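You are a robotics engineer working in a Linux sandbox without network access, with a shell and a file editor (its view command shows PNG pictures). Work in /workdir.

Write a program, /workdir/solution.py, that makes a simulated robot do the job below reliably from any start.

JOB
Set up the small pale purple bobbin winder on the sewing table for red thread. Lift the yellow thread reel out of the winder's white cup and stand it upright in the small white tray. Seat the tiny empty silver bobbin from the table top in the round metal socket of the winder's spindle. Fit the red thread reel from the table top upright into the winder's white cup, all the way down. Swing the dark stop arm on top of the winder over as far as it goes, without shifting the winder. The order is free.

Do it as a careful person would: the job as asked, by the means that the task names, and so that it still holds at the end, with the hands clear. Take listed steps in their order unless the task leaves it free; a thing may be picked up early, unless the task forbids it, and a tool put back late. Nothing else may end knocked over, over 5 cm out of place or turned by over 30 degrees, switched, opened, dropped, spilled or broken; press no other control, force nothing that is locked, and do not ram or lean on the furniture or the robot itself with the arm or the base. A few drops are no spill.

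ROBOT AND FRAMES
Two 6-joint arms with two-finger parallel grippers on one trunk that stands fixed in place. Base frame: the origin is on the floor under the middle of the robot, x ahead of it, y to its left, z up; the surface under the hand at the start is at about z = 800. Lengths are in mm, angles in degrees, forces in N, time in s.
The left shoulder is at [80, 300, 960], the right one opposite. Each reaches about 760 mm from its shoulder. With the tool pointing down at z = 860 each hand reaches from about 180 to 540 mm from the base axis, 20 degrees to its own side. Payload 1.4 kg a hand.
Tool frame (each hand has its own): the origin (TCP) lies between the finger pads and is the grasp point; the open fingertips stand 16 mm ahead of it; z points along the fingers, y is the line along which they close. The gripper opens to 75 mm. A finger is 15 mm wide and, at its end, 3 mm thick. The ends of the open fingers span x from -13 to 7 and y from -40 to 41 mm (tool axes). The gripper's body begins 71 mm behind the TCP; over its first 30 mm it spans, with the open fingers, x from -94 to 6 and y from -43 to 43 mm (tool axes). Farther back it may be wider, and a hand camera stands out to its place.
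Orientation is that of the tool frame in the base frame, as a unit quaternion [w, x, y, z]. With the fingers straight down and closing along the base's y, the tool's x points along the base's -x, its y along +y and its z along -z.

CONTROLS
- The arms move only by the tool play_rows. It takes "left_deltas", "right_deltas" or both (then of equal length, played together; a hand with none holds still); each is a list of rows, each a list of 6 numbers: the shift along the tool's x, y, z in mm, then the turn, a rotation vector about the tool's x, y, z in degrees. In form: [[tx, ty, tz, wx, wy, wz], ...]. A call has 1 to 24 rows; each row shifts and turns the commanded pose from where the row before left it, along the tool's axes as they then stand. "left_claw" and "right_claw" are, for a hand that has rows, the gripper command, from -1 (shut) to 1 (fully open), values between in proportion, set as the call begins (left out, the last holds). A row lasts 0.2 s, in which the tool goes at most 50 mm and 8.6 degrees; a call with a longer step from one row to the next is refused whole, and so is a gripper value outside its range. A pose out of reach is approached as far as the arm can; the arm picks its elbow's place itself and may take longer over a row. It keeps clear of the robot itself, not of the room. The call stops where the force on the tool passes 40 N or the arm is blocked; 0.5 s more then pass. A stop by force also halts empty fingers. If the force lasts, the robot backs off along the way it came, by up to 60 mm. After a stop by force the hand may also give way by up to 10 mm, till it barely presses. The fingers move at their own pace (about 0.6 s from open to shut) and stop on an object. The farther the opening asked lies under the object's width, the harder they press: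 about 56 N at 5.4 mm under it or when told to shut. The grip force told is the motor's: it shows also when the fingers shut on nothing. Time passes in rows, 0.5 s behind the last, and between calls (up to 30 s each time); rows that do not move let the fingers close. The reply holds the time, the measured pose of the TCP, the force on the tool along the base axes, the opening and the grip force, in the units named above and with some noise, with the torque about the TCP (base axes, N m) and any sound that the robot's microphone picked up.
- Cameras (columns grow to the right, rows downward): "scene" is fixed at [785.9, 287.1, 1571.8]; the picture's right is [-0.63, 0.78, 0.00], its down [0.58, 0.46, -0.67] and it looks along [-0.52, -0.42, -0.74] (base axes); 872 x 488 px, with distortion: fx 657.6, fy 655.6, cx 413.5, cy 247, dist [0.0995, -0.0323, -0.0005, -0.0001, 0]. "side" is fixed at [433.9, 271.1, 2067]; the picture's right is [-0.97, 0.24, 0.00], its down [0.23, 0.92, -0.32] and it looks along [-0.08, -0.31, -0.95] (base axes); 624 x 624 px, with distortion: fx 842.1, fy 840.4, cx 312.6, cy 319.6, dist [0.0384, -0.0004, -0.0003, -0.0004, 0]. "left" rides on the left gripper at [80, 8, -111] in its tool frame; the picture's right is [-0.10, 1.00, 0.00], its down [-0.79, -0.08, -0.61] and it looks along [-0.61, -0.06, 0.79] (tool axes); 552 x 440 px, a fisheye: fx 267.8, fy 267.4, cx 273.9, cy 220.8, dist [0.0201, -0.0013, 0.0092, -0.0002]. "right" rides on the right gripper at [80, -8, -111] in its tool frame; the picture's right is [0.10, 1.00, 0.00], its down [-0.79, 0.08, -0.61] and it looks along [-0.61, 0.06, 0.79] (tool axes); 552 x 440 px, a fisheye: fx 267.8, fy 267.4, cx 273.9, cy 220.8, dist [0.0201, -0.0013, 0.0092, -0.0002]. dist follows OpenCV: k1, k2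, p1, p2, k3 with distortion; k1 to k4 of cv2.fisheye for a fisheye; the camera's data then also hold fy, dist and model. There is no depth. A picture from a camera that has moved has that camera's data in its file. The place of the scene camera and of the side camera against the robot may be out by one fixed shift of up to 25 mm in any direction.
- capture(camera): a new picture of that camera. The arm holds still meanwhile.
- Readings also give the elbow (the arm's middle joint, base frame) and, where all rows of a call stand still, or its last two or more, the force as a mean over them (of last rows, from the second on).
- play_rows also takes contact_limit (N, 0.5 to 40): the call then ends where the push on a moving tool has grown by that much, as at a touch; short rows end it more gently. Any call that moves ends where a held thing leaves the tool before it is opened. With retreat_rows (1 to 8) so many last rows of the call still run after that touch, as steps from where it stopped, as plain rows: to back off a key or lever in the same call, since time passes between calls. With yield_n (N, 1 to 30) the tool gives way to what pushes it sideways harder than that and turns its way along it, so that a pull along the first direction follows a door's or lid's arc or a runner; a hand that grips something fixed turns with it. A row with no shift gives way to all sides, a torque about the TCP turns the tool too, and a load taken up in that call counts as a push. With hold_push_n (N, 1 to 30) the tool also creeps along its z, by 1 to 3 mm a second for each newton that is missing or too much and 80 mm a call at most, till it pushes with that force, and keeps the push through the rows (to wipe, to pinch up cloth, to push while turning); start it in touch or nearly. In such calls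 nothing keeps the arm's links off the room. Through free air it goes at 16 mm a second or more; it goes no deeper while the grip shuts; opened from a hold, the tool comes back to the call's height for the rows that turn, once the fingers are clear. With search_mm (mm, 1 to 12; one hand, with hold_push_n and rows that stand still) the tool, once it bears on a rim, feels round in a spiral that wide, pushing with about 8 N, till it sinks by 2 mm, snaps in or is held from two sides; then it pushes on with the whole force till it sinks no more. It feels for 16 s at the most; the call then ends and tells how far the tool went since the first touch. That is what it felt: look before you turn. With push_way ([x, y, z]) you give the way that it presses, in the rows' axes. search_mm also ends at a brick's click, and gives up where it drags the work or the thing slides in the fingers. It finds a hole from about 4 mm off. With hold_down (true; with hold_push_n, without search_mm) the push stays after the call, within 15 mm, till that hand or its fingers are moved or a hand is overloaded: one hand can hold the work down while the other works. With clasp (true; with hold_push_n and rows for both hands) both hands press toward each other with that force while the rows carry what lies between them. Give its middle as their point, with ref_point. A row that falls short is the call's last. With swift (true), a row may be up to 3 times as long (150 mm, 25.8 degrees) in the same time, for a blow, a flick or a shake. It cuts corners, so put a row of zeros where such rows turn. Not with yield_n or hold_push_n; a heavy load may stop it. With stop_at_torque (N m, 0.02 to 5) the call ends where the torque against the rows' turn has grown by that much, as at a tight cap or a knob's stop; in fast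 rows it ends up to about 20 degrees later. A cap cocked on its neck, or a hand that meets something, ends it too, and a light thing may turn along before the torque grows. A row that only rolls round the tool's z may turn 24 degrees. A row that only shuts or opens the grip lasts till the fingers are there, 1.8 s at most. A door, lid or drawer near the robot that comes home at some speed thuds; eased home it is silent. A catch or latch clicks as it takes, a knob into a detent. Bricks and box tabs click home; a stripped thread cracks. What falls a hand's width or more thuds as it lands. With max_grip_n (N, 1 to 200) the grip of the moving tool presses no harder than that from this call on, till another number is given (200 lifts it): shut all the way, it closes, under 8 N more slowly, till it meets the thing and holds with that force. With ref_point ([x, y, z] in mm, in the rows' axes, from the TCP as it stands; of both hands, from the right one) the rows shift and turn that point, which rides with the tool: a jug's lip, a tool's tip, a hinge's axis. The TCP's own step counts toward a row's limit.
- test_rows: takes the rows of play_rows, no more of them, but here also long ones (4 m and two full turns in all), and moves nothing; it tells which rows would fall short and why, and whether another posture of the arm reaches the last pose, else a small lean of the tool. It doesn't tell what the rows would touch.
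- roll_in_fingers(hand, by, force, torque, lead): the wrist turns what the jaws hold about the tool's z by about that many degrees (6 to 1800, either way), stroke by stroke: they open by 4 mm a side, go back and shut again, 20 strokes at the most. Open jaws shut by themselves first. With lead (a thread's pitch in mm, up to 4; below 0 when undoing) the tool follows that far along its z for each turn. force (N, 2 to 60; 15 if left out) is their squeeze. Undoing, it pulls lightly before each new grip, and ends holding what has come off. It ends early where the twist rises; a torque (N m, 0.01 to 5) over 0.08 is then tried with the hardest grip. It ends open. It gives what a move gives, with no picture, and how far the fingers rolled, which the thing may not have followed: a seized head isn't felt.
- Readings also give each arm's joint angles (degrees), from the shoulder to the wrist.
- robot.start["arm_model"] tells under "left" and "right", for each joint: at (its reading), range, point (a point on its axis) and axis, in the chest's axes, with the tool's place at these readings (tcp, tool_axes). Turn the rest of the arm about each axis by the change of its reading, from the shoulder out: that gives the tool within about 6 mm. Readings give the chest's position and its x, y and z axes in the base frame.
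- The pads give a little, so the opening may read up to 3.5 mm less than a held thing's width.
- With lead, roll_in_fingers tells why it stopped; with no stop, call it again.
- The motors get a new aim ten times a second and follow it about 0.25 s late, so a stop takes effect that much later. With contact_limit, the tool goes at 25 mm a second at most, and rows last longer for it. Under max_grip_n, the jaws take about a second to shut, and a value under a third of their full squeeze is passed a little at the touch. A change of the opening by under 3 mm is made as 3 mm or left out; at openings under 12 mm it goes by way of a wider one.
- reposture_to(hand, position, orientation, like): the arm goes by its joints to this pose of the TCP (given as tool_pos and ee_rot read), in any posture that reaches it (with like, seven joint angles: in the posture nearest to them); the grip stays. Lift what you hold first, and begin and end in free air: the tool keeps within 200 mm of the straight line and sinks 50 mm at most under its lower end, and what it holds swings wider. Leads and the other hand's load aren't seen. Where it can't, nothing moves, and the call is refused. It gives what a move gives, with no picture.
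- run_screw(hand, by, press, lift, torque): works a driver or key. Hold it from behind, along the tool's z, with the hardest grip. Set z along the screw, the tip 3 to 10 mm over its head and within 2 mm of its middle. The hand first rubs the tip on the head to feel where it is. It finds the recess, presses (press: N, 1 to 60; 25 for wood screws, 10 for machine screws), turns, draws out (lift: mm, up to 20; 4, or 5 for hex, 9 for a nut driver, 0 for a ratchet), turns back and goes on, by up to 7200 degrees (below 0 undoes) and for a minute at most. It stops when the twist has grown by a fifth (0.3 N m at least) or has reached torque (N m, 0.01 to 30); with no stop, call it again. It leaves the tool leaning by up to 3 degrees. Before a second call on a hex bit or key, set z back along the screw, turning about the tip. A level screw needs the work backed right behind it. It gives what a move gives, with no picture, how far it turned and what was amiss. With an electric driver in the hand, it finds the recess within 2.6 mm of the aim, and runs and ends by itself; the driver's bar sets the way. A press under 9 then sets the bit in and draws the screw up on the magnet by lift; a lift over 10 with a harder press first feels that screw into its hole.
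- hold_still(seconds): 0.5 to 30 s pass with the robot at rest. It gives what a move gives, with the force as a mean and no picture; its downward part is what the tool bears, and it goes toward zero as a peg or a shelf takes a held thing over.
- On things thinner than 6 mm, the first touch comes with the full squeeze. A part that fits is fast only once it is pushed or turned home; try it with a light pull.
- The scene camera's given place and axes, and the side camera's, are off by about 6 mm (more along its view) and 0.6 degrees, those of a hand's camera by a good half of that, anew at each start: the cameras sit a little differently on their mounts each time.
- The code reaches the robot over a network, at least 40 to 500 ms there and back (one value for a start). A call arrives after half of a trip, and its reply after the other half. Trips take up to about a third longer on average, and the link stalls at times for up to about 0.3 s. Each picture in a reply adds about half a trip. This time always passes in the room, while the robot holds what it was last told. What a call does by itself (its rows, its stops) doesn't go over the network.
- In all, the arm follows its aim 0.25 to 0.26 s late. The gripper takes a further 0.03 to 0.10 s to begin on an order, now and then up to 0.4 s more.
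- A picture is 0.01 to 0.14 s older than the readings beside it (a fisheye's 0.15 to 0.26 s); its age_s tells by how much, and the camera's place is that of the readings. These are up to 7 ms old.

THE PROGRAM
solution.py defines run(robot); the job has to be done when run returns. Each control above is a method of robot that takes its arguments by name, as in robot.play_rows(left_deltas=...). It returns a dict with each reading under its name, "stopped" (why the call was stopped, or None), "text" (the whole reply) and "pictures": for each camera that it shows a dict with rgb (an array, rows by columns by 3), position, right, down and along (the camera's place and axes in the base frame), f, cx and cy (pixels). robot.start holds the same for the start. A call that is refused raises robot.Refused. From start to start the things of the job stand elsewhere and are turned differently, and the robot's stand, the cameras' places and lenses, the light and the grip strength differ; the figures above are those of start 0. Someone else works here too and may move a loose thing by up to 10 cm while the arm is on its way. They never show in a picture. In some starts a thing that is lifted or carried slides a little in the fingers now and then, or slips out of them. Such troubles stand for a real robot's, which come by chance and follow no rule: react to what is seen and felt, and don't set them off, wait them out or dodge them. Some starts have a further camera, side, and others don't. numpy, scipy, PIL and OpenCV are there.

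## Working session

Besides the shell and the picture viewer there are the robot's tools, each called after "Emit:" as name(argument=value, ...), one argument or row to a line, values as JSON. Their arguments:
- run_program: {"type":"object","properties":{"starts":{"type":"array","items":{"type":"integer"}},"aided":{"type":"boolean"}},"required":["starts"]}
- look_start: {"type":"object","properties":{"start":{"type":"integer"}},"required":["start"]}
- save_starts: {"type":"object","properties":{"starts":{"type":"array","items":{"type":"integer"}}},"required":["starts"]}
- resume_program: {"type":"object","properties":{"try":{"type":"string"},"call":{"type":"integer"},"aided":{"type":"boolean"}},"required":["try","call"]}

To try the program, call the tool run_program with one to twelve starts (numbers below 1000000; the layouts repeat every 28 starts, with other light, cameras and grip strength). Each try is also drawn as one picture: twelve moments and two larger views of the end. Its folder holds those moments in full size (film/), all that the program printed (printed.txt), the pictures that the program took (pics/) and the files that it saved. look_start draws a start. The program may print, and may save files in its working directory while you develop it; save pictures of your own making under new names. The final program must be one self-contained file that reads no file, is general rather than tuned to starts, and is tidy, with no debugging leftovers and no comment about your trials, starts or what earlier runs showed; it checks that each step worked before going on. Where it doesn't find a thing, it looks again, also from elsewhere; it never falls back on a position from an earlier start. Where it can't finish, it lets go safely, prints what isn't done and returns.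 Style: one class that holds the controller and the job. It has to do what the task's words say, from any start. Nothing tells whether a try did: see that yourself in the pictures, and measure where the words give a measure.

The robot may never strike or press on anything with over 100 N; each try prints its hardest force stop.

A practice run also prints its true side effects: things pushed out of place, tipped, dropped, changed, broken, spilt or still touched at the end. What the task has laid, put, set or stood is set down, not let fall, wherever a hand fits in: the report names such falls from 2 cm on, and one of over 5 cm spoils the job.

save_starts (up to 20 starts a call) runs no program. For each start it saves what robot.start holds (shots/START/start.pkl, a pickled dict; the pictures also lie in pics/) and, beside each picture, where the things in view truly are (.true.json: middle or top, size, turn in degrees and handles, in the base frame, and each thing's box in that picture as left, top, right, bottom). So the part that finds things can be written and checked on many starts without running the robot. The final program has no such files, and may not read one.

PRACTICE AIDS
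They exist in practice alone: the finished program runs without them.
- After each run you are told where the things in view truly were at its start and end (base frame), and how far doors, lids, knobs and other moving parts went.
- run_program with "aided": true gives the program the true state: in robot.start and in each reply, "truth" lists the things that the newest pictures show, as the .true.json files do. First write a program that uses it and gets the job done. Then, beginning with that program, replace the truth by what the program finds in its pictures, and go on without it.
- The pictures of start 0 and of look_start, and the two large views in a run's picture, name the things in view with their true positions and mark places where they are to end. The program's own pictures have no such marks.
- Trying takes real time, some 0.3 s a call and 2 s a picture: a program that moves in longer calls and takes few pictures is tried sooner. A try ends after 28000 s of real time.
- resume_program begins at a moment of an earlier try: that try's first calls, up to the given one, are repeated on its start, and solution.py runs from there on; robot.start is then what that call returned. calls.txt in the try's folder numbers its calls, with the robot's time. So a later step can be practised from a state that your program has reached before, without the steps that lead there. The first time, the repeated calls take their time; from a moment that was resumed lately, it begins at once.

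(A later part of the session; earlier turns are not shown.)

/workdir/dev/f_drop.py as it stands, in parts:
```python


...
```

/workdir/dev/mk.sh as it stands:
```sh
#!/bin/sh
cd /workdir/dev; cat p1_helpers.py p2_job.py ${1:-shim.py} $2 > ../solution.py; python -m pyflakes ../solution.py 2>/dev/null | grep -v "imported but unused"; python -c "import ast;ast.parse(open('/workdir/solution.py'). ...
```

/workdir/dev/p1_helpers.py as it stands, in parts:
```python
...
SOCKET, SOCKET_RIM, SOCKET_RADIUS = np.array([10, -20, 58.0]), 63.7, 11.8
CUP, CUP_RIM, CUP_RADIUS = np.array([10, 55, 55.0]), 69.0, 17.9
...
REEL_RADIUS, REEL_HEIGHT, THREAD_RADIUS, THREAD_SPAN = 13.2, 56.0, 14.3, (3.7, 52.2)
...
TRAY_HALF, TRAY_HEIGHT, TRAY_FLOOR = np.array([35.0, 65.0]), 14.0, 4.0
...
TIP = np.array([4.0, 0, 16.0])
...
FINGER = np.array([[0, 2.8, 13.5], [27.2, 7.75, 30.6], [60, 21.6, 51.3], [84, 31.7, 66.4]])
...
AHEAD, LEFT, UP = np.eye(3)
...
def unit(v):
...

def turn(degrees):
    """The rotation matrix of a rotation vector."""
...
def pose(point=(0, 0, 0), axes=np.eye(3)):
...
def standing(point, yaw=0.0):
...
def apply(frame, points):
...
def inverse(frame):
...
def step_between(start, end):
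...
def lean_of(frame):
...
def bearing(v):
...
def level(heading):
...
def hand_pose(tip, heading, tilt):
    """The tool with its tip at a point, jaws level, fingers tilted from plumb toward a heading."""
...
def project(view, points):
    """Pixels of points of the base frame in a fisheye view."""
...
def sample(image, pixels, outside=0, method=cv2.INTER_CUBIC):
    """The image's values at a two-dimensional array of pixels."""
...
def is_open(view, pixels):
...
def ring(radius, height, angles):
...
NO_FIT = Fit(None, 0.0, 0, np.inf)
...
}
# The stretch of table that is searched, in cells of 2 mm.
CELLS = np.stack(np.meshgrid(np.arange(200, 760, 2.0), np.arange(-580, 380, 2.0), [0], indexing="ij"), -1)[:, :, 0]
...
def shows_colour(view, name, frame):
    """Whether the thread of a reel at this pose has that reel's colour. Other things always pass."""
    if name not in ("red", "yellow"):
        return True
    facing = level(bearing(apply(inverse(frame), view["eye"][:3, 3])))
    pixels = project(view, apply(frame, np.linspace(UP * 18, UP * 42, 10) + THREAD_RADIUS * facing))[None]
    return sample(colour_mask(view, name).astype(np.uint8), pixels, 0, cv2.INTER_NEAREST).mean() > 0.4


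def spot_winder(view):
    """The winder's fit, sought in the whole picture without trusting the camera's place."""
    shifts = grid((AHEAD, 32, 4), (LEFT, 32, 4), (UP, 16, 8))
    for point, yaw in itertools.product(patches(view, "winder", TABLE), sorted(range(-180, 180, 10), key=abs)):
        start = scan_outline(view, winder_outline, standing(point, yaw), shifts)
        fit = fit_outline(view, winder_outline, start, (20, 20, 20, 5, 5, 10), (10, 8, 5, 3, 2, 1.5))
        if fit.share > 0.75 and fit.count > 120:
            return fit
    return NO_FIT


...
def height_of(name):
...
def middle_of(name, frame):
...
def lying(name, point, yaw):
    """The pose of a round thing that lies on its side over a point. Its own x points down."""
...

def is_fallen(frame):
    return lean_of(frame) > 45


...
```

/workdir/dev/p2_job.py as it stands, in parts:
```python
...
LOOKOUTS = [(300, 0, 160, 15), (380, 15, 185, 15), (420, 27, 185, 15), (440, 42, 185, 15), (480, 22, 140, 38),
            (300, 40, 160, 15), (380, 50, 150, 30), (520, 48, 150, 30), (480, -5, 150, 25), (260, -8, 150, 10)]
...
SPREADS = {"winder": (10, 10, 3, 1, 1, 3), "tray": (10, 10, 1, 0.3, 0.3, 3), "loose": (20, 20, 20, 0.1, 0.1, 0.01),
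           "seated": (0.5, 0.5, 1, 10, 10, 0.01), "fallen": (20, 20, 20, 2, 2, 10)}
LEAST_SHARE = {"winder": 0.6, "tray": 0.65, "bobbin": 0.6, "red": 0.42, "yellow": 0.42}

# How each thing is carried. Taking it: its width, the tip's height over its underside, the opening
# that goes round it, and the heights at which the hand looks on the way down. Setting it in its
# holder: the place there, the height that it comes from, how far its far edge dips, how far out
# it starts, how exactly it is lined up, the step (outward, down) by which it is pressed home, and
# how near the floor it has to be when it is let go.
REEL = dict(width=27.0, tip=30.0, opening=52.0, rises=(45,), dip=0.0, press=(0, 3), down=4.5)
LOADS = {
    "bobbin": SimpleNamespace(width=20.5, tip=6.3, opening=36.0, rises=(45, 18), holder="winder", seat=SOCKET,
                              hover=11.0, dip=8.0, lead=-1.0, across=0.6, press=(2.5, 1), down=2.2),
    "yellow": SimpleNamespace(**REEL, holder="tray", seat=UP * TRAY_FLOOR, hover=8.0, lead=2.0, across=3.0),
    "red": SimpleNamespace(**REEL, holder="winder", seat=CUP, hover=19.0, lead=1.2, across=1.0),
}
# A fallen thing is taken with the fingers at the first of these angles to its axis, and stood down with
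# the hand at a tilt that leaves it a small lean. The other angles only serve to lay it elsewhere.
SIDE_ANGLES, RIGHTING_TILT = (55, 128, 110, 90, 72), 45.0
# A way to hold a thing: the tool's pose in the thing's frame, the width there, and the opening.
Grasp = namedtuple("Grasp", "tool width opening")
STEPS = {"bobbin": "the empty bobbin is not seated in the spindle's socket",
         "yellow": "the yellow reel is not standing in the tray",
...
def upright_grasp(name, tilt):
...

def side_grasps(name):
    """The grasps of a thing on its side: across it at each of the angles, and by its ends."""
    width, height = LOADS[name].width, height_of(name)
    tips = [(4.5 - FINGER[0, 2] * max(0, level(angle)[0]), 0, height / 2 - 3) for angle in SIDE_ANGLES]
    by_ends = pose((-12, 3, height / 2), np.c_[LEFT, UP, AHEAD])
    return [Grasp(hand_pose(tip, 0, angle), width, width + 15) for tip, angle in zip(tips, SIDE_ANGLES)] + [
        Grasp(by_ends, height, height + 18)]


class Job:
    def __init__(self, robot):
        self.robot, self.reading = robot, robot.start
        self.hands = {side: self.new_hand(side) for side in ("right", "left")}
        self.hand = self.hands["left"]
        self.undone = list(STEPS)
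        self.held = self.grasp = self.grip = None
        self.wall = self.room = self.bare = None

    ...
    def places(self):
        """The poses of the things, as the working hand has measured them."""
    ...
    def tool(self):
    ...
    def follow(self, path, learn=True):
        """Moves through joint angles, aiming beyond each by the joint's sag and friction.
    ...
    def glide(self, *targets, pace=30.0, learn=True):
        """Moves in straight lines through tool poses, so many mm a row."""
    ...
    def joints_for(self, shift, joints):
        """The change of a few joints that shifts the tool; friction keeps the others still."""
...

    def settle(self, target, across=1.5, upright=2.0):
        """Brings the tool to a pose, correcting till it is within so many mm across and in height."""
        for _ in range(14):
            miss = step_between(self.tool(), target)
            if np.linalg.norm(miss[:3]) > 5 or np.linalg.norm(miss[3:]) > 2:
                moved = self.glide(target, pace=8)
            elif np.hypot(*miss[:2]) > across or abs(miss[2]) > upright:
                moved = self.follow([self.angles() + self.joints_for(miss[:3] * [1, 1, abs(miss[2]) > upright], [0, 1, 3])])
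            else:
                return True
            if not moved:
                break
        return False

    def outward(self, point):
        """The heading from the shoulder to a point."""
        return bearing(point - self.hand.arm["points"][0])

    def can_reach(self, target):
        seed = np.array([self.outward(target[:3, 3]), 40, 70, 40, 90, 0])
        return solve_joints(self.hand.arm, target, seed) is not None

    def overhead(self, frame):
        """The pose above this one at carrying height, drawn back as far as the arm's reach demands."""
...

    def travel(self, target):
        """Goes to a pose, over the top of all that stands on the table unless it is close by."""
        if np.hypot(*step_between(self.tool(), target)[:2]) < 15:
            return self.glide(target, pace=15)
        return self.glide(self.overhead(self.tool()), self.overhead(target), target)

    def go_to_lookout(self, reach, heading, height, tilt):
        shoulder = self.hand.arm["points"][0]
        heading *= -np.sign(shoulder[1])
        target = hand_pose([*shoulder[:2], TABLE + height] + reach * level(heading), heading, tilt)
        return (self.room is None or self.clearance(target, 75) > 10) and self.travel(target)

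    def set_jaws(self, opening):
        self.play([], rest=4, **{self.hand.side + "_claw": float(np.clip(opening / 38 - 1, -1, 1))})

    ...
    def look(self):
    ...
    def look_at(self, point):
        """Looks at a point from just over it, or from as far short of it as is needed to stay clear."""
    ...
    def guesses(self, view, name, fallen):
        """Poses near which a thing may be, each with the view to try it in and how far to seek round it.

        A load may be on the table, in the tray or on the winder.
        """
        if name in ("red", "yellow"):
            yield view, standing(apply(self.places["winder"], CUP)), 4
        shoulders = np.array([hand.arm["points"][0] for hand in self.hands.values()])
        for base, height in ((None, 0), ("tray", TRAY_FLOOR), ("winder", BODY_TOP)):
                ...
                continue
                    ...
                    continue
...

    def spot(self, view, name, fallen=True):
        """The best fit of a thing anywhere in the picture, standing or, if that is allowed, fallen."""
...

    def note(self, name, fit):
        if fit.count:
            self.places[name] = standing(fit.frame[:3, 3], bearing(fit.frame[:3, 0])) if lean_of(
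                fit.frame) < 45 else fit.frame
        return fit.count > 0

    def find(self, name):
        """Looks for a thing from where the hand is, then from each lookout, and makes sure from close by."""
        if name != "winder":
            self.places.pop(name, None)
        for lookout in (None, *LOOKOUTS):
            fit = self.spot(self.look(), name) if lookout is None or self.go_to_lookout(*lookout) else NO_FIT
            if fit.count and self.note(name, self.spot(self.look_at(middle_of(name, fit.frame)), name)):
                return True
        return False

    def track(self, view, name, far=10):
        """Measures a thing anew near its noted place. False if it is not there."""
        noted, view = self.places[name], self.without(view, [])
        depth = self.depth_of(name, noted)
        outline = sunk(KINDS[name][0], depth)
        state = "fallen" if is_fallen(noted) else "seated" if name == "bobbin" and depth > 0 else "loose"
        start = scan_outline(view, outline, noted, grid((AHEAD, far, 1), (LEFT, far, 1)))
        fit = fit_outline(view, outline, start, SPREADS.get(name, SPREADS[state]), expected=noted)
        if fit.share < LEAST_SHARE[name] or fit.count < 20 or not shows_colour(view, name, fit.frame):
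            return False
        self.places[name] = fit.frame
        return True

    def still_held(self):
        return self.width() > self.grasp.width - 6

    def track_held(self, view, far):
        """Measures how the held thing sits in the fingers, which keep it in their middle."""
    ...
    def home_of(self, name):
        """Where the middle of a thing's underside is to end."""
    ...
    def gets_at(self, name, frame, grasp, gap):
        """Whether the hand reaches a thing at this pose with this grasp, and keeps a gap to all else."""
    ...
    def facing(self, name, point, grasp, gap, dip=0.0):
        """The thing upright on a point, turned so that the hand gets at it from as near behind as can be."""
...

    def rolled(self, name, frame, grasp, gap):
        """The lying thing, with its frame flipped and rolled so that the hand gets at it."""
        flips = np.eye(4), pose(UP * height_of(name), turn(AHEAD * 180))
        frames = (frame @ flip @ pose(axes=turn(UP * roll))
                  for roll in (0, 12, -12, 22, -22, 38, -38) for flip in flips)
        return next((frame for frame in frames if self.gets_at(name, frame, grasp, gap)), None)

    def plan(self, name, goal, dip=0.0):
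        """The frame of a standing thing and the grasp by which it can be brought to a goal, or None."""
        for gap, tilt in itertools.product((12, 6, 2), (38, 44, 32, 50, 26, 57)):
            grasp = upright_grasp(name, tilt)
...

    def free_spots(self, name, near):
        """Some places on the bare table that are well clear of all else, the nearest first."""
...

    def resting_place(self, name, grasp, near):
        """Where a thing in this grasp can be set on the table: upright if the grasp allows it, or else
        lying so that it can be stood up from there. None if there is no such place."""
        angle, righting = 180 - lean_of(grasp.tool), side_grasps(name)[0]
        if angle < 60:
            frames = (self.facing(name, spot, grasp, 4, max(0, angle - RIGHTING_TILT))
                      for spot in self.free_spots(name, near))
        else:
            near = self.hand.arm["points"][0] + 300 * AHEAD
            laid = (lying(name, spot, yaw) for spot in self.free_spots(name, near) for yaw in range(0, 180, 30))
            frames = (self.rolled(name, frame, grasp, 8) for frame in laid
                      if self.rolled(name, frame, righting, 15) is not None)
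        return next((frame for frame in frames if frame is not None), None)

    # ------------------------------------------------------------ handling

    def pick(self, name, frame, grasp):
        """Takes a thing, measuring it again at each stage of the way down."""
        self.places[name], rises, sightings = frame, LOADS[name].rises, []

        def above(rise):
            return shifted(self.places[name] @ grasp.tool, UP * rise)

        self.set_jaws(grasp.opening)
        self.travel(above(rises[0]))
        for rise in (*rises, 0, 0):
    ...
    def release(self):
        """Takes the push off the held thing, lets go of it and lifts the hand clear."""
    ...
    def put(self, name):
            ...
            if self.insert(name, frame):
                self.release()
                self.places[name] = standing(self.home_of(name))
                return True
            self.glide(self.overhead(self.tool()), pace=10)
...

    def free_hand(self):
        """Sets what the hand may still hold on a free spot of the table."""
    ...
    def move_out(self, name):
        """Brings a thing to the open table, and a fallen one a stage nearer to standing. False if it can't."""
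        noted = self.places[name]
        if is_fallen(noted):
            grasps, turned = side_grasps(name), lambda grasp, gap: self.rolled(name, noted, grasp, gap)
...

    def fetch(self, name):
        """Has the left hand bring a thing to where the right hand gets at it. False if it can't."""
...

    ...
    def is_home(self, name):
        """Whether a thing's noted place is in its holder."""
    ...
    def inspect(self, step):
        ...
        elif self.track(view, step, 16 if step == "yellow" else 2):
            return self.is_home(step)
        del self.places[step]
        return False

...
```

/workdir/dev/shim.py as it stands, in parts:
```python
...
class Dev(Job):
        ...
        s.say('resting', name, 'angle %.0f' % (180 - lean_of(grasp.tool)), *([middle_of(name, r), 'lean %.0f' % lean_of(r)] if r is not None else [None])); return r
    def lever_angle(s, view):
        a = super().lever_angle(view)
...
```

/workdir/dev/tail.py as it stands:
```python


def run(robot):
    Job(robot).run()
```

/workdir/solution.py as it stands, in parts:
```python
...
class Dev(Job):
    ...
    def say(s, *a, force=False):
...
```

View /workdir/dev/m.png

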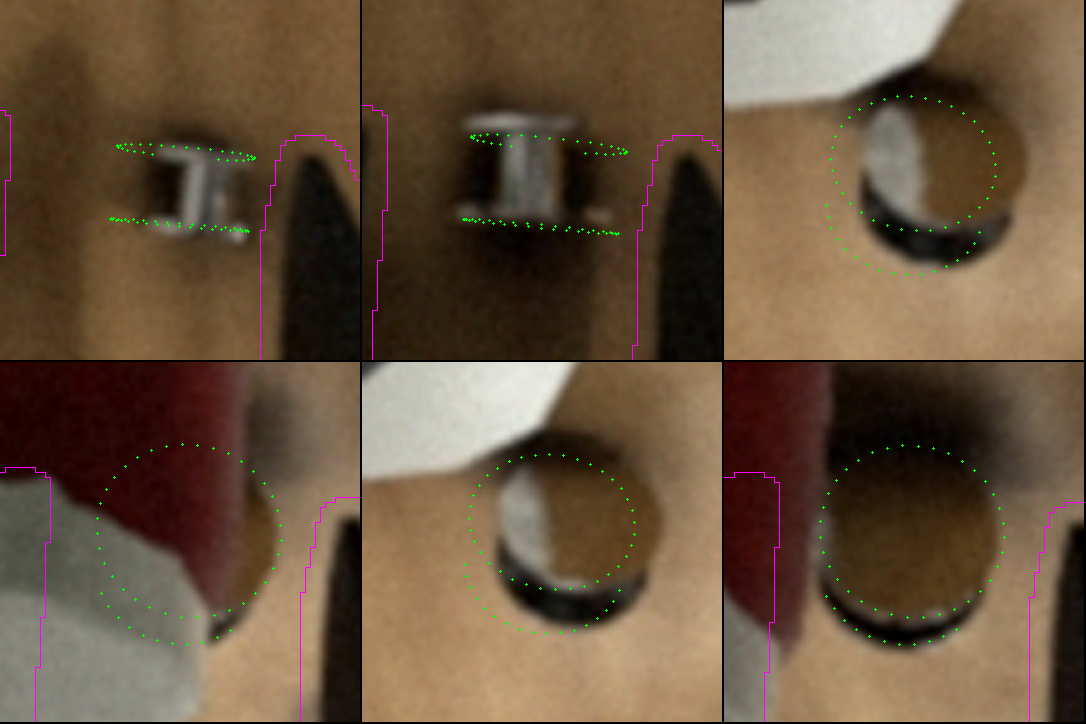

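```bash
cd /workdir/dev; python - <<'E'
def sub(p,a,b,new):
    i=p.index(a); k=p.index(b,i); return p[:i]+new+p[k:]
def rep(p,a,b):
    assert p.count(a)==1,(p.count(a),a); return p.replace(a,b)
p=open('p1_helpers.py').read()
p=rep(p,'''def spot_winder(view):''','''def shows_hole(view, frame):
    """Whether the dark hole that marks a reel's top is where this pose has it. None if that end is out of sight."""
    rings = np.stack([ring(radius, REEL_HEIGHT, np.arange(12) / 2) for radius in (0.5, 2, 3.5, 9)])
    pixels = project(view, apply(frame, rings))
    if unit(apply(inverse(frame), view["eye"][:3, 3]) - UP * REEL_HEIGHT)[2] < 0.3 or not is_open(view, pixels).all():
        return None
    shades = sample(view["rgb"], pixels).mean(-1)
    return bool(shades[:-1].min() < 0.72 * np.median(shades[-1]))


def spot_winder(view):''')
p=rep(p,'''def is_fallen(frame):''','''def flipped(name, frame):
    """The pose of a round thing with its ends changed over."""
    return frame @ pose(UP * height_of(name), turn(AHEAD * 180))


def is_fallen(frame):''')
p=rep(p,'if name not in ("red", "yellow"):','if name not in REELS:')
p=rep(p,'# The stretch of table that is searched','REELS = ("red", "yellow")\n# The stretch of table that is searched')
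open('p1_helpers.py','w').write(p)

p=open('p2_job.py').read()
p=rep(p,'if name in ("red", "yellow"):','if name in REELS:')
p=rep(p,'"fallen": (20, 20, 20, 2, 2, 10)','"fallen": (20, 20, 1, 2, 2, 10)')
p=sub(p,"# How each thing is carried.","# A way to hold a thing:",'''# How each thing is carried. Taking it: its width, the tip's height over its underside, the opening
# that goes round it, and the heights at which the hand looks on the way down. Setting it in its
# holder: the place there, the height that it comes from, how far its far edge dips, how far out
# it starts, how exactly it is lined up, the step (outward, down) by which it is pressed home, and
# how near the floor it has to be when it is let go. Once it has fallen over: the angles to its
# axis at which the fingers take it, and the lean from which it comes down on its underside.
REEL = dict(width=27.0, tip=30.0, opening=52.0, rises=(45,), dip=0.0, press=(0, 3), down=4.5,
            angles=(55, 128, 110, 90, 72), lean=13.0)
LOADS = {
    "bobbin": SimpleNamespace(width=20.5, tip=6.3, opening=36.0, rises=(45, 18), holder="winder", seat=SOCKET,
                              hover=11.0, dip=8.0, lead=-1.0, across=0.6, press=(2.5, 1), down=2.2,
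                              angles=(90, 110, 128), lean=46.0),
    "yellow": SimpleNamespace(**REEL, holder="tray", seat=UP * TRAY_FLOOR, hover=8.0, lead=2.0, across=3.0),
    "red": SimpleNamespace(**REEL, holder="winder", seat=CUP, hover=19.0, lead=1.2, across=1.0),
}
# The hand's tilts for a standing thing, the best first, and the most that it takes on the open table.
TILTS, RIGHTING_TILT = (38, 44, 32, 50, 26, 57), 45.0
''')
p=sub(p,"def side_grasps(name):","class Job:",'''def side_grasps(name):
    """The grasps of a thing on its side. The first stands it up; the others serve to lay it elsewhere."""
    load, height, grasps = LOADS[name], height_of(name), []
    for angle in load.angles:
        slant = level(angle)[0]
        tip = 4.5 - FINGER[0, 2] * max(0, slant), 0, height / 2 - 7 - 10 * slant
        grasps.append(Grasp(hand_pose(tip, 0, angle), load.width, load.width + 15))
    by_ends = Grasp(pose((-12, 3, height / 2), np.c_[LEFT, UP, AHEAD]), height, height + 18)
    return grasps + [by_ends] * (name in REELS)


''')
p=sub(p,"    def settle(self","    def outward(self",'''    def settle(self, target, across=1.5, upright=2.0):
        """Brings the tool to a pose, correcting till it is within so many mm across and in height.

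        If it doesn't get there, something may be in its way, so what the moves have taught is dropped.
        """
        learned = self.hand.sag, self.hand.friction
        for _ in range(14):
            miss = step_between(self.tool(), target)
            if np.linalg.norm(miss[:3]) > 5 or np.linalg.norm(miss[3:]) > 2:
                moved = self.glide(target, pace=8)
            elif np.hypot(*miss[:2]) > across or abs(miss[2]) > upright:
                shift = miss[:3] * [1, 1, abs(miss[2]) > upright]
                moved = self.follow([self.angles() + self.joints_for(shift, [0, 1, 3])])
            else:
                return True
            if not moved:
                break
        if np.linalg.norm(miss[:3]) > 4:
            self.hand.sag, self.hand.friction = learned
        return False

''')
p=sub(p,"    def travel(self","    def go_to_lookout(self",'''    def travel(self, target):
        """Goes to a pose, over the top of all that stands on the table unless it is close by.

        A wide turn of the wrist goes by way of its middle posture.
        """
        step = step_between(self.tool(), target)
        if np.hypot(*step[:2]) < 15 and np.linalg.norm(step[3:]) < 30:
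            return self.glide(target, pace=15)
        start, end = self.overhead(self.tool()), self.overhead(target)
        middle = (apply(start, TIP) + apply(end, TIP)) / 2
        by_way = [self.overhead(hand_pose(middle, self.outward(middle), 15))] * int(np.linalg.norm(step[3:]) > 100)
        return self.glide(start, *by_way, end, target)

''')
p=sub(p,"    def note(self","    def track(self",'''    def note(self, name, fit):
        """Notes where a thing was found, with a standing one set plumb. False if it was not found."""
        if fit.count:
            point = fit.frame[:3, 3]
            yaw = self.outward(point) if name in LOADS else bearing(fit.frame[:3, 0])
            self.places[name] = fit.frame if is_fallen(fit.frame) else standing(point, yaw)
        return fit.count > 0

    def find(self, name):
        """Looks for a thing from where the hand is, then from each lookout, and makes sure from close by."""
        if name != "winder":
            self.places.pop(name, None)
        for lookout in (None, *LOOKOUTS):
            fit = self.spot(self.look(), name) if lookout is None or self.go_to_lookout(*lookout) else NO_FIT
            if fit.count and self.note(name, self.spot(self.look_at(middle_of(name, fit.frame)), name)):
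                if name in REELS:
                    self.find_top(name)
                return True
        return False

    def find_top(self, name):
        """Looks at one end of a reel, and turns its noted pose over if its top is the other way."""
        middle, axis = middle_of(name, self.places[name]), self.places[name][:3, 2] * [1, 1, 0]
        for aside in (0, 140, -140):
            view = self.look_at(middle + aside * axis)
            ends = [self.places[name], flipped(name, self.places[name])] if self.track(view, name) else []
            for end in ends and [self.places[name], flipped(name, self.places[name])]:
                hole = shows_hole(view, end)
                if hole is not None:
                    self.places[name] = end if hole else flipped(name, end)
                    return

''')
p=rep(p,'''            ends = [self.places[name], flipped(name, self.places[name])] if self.track(view, name) else []
            for end in ends and [self.places[name], flipped(name, self.places[name])]:
''','''            if not self.track(view, name):
                continue
            for end in self.places[name], flipped(name, self.places[name]):
''')
p=sub(p,"    def rolled(self","    def plan(self",'''    def rolled(self, name, frame, grasp, gap):
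        """The thing's frame turned about its axis, as little as will let the hand get at it."""
        frames = (frame @ pose(axes=turn(UP * roll)) for roll in (0, 12, -12, 22, -22, 38, -38))
        return next((frame for frame in frames if self.gets_at(name, frame, grasp, gap)), None)

''')
p=rep(p,"itertools.product((12, 6, 2), (38, 44, 32, 50, 26, 57))","itertools.product((12, 6, 2), TILTS)")
p=sub(p,"    def resting_place(self","    # ------------------------------------------------------------ handling",'''    def resting_place(self, name, grasp, near):
        """Where a thing in this grasp can be set on the table: upright if the grasp allows it, or else
        lying so that it can be stood up from there. None if there is no such place."""
        load, lean = LOADS[name], max(0, 180 - lean_of(grasp.tool) - RIGHTING_TILT)
        if lean < load.lean:
            on_edge = UP * load.width / 2 * level(lean)[1]
            frames = (self.facing(name, spot + on_edge, grasp, 4, lean) for spot in self.free_spots(name, near))
        else:
            near, righting = self.hand.arm["points"][0] + 300 * AHEAD, side_grasps(name)[0]
            laid = (lying(name, spot, yaw) for spot in self.free_spots(name, near) for yaw in range(0, 360, 30))
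            frames = (self.rolled(name, frame, grasp, 8) for frame in laid if self.gets_at(name, frame, righting, 15))
        return next((frame for frame in frames if frame is not None), None)

    def ways_to_take(self, name):
        """The frames and grasps by which the hand gets at a thing, whichever way up it is."""
        noted = self.places[name]
        grasps = side_grasps(name) if 45 < lean_of(noted) < 135 else [upright_grasp(name, tilt) for tilt in TILTS]
        for gap, grasp, over in itertools.product((6, 1), grasps, (False, True)):
            frame = self.rolled(name, flipped(name, noted) if over else noted, grasp, gap)
            if frame is not None and over and name in REELS:
                yield flipped(name, frame), grasp._replace(tool=flipped(name, np.eye(4)) @ grasp.tool)
            elif frame is not None:
                yield frame, grasp

''')
p=rep(p,'''                self.release()
                self.places[name] = frame if is_fallen(frame) else standing(frame[:3, 3])
''','''                self.release()
''')
p=sub(p,"        noted = self.places[name]\n        if is_fallen(noted):","    def fetch(self",'''        for frame, grasp in self.ways_to_take(name):
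            if self.resting_place(name, grasp, frame[:3, 3]) is not None:
                self.pick(name, frame, grasp)
                self.free_hand()
                return True
        return False

''')
p=rep(p,'''            return self.is_home(step)
        del''','''            if shows_hole(view, self.places[step]) is not False:
                return self.is_home(step)
        del''')
open('p2_job.py','w').write(p)
E
./mk.sh tail.py; python chk.py ../solution.py
cat > w13.py <<'E'
from lib import *
import re
class R: start=pickle.load(open('/workdir/shots/0/start.pkl','rb'))
def ratio(view,frame):
    rings = np.stack([ring(radius, REEL_HEIGHT, np.arange(12) / 2) for radius in (0.5, 2, 3.5, 9)])
    s=sample(view['rgb'],project(view,apply(frame,rings))).mean(-1); return round(float(s[:-1].min()/np.median(s[-1])),2)
good=[]
for d in sorted(glob.glob('/workdir/runs/01[5679]*')+glob.glob('/workdir/runs/020*')):
    L=load(d+'/log.pkl'); j=Job(R); j.hand=j.hands['right']
    for m in re.finditer(r'v(\d+) t\d+\] < (inspect|find) (red|yellow) True',open(d+'/say.txt').read()):
        i,nm=int(m[1]),m[3]; V,T,l=view(L,i); j.places.clear(); j.places.update(l['places'])
        if m[2]=='inspect': j.track(V,LOADS[nm].holder,12); j.places[nm]=standing(j.home_of(nm)); ok=j.track(V,nm,16)
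        else: ok=j.note(nm,j.spot(V,nm)) and j.track(V,nm)
        if not ok: print('no track',d,i); continue
        f=j.places[nm]
        if m[2]=='inspect' and shows_hole(V,f): good.append(ratio(V,f))
        else: print(d[14:],i,m[2],nm,round(lean_of(f)),[(shows_hole(V,e),ratio(V,e)) for e in (f,flipped(nm,f))])
print(len(good),np.sort(good)[[0,len(good)//2,-3,-2,-1]])
E
python w13.py
```

```text
unused top {'run'}
unused local adjust_camera {'eye'}
unused methods {'__init__'}
unknown self attrs set()
long [931]
015_start2 30 find red 0 [(True, 0.21), (None, 0.81)]
no track /workdir/runs/015_start3 43
019_start29 28 find red 91 [(None, 0.92), (None, 1.02)]
019_start29 42 inspect red 0 [(False, 0.97), (None, 0.08)]
019_start29 55 inspect red 0 [(False, 0.98), (None, 0.08)]
019_start30 38 find red 0 [(True, 0.17), (None, 0.77)]
019_start31 33 find red 90 [(None, 0.86), (True, 0.22)]
019_start33 31 find red 0 [(True, 0.17), (None, 0.76)]
020_start32 30 find yellow 0 [(True, 0.21), (None, 0.91)]
020_start34 124 find yellow 0 [(True, 0.23), (None, 0.78)]
020_start35 30 find yellow 0 [(False, 0.99), (None, 0.78)]
020_start35 38 inspect yellow 0 [(False, 0.99), (None, 0.91)]
020_start35 59 inspect yellow 0 [(False, 0.99), (None, 0.94)]
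020_start36 63 find yellow 0 [(True, 0.21), (None, 0.46)]
020_start36 69 find yellow 0 [(True, 0.22), (None, 0.44)]
020_start37 27 find yellow 0 [(True, 0.22), (None, 0.12)]
020_start38 54 find yellow 0 [(True, 0.19), (None, 0.82)]
162 [0.02 0.21 0.26 0.27 0.27]
```

```bash
cd /workdir/dev; python - <<'E'
def sub(p,a,b,new):
    i=p.index(a); k=p.index(b,i); return p[:i]+new+p[k:]
p=open('p1_helpers.py').read().replace("0.72 * np.median(shades[-1])","0.6 * np.median(shades[-1])"); open('p1_helpers.py','w').write(p)
p=open('p2_job.py').read()
p=sub(p,"    def find_top(self","    def track(self",'''    def find_top(self, name):
        """Looks at one end of a reel, and turns its noted pose over if its top is the other way."""
        noted, top, bottom = self.places[name], None, None
        for aside in (0, 140, -140):
            view = self.look_at(middle_of(name, noted) + aside * noted[:3, 2] * [1, 1, 0])
            if self.track(view, name):
                top, bottom = (shows_hole(view, end) for end in (self.places[name], flipped(name, self.places[name])))
            if top is not None or bottom is not None:
                break
        self.places[name] = flipped(name, noted) if top is False or bottom else noted

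''')
open('p2_job.py','w').write(p)
s=open('shim.py').read()
s=s.replace("    def lever_angle(s, view):","""    def find_top(s, name):
        super().find_top(name); s.say('top', name, s.places[name][:3, 2], [(t['centre'], t['tilt'], t['yaw']) for t in s.truth or [] if t['name'] == 'thread reel' and np.linalg.norm(t['centre'] - middle_of(name, s.places[name])) < 40])
    def lever_angle(s, view):""")
open('shim.py','w').write(s)
E
sed -i "s/^DROP = .*/DROP = ['bobbin', 'yellow', 'red']/" f_drop.py; ./mk.sh shim.py f_drop.py
```

```text
(no output)
```

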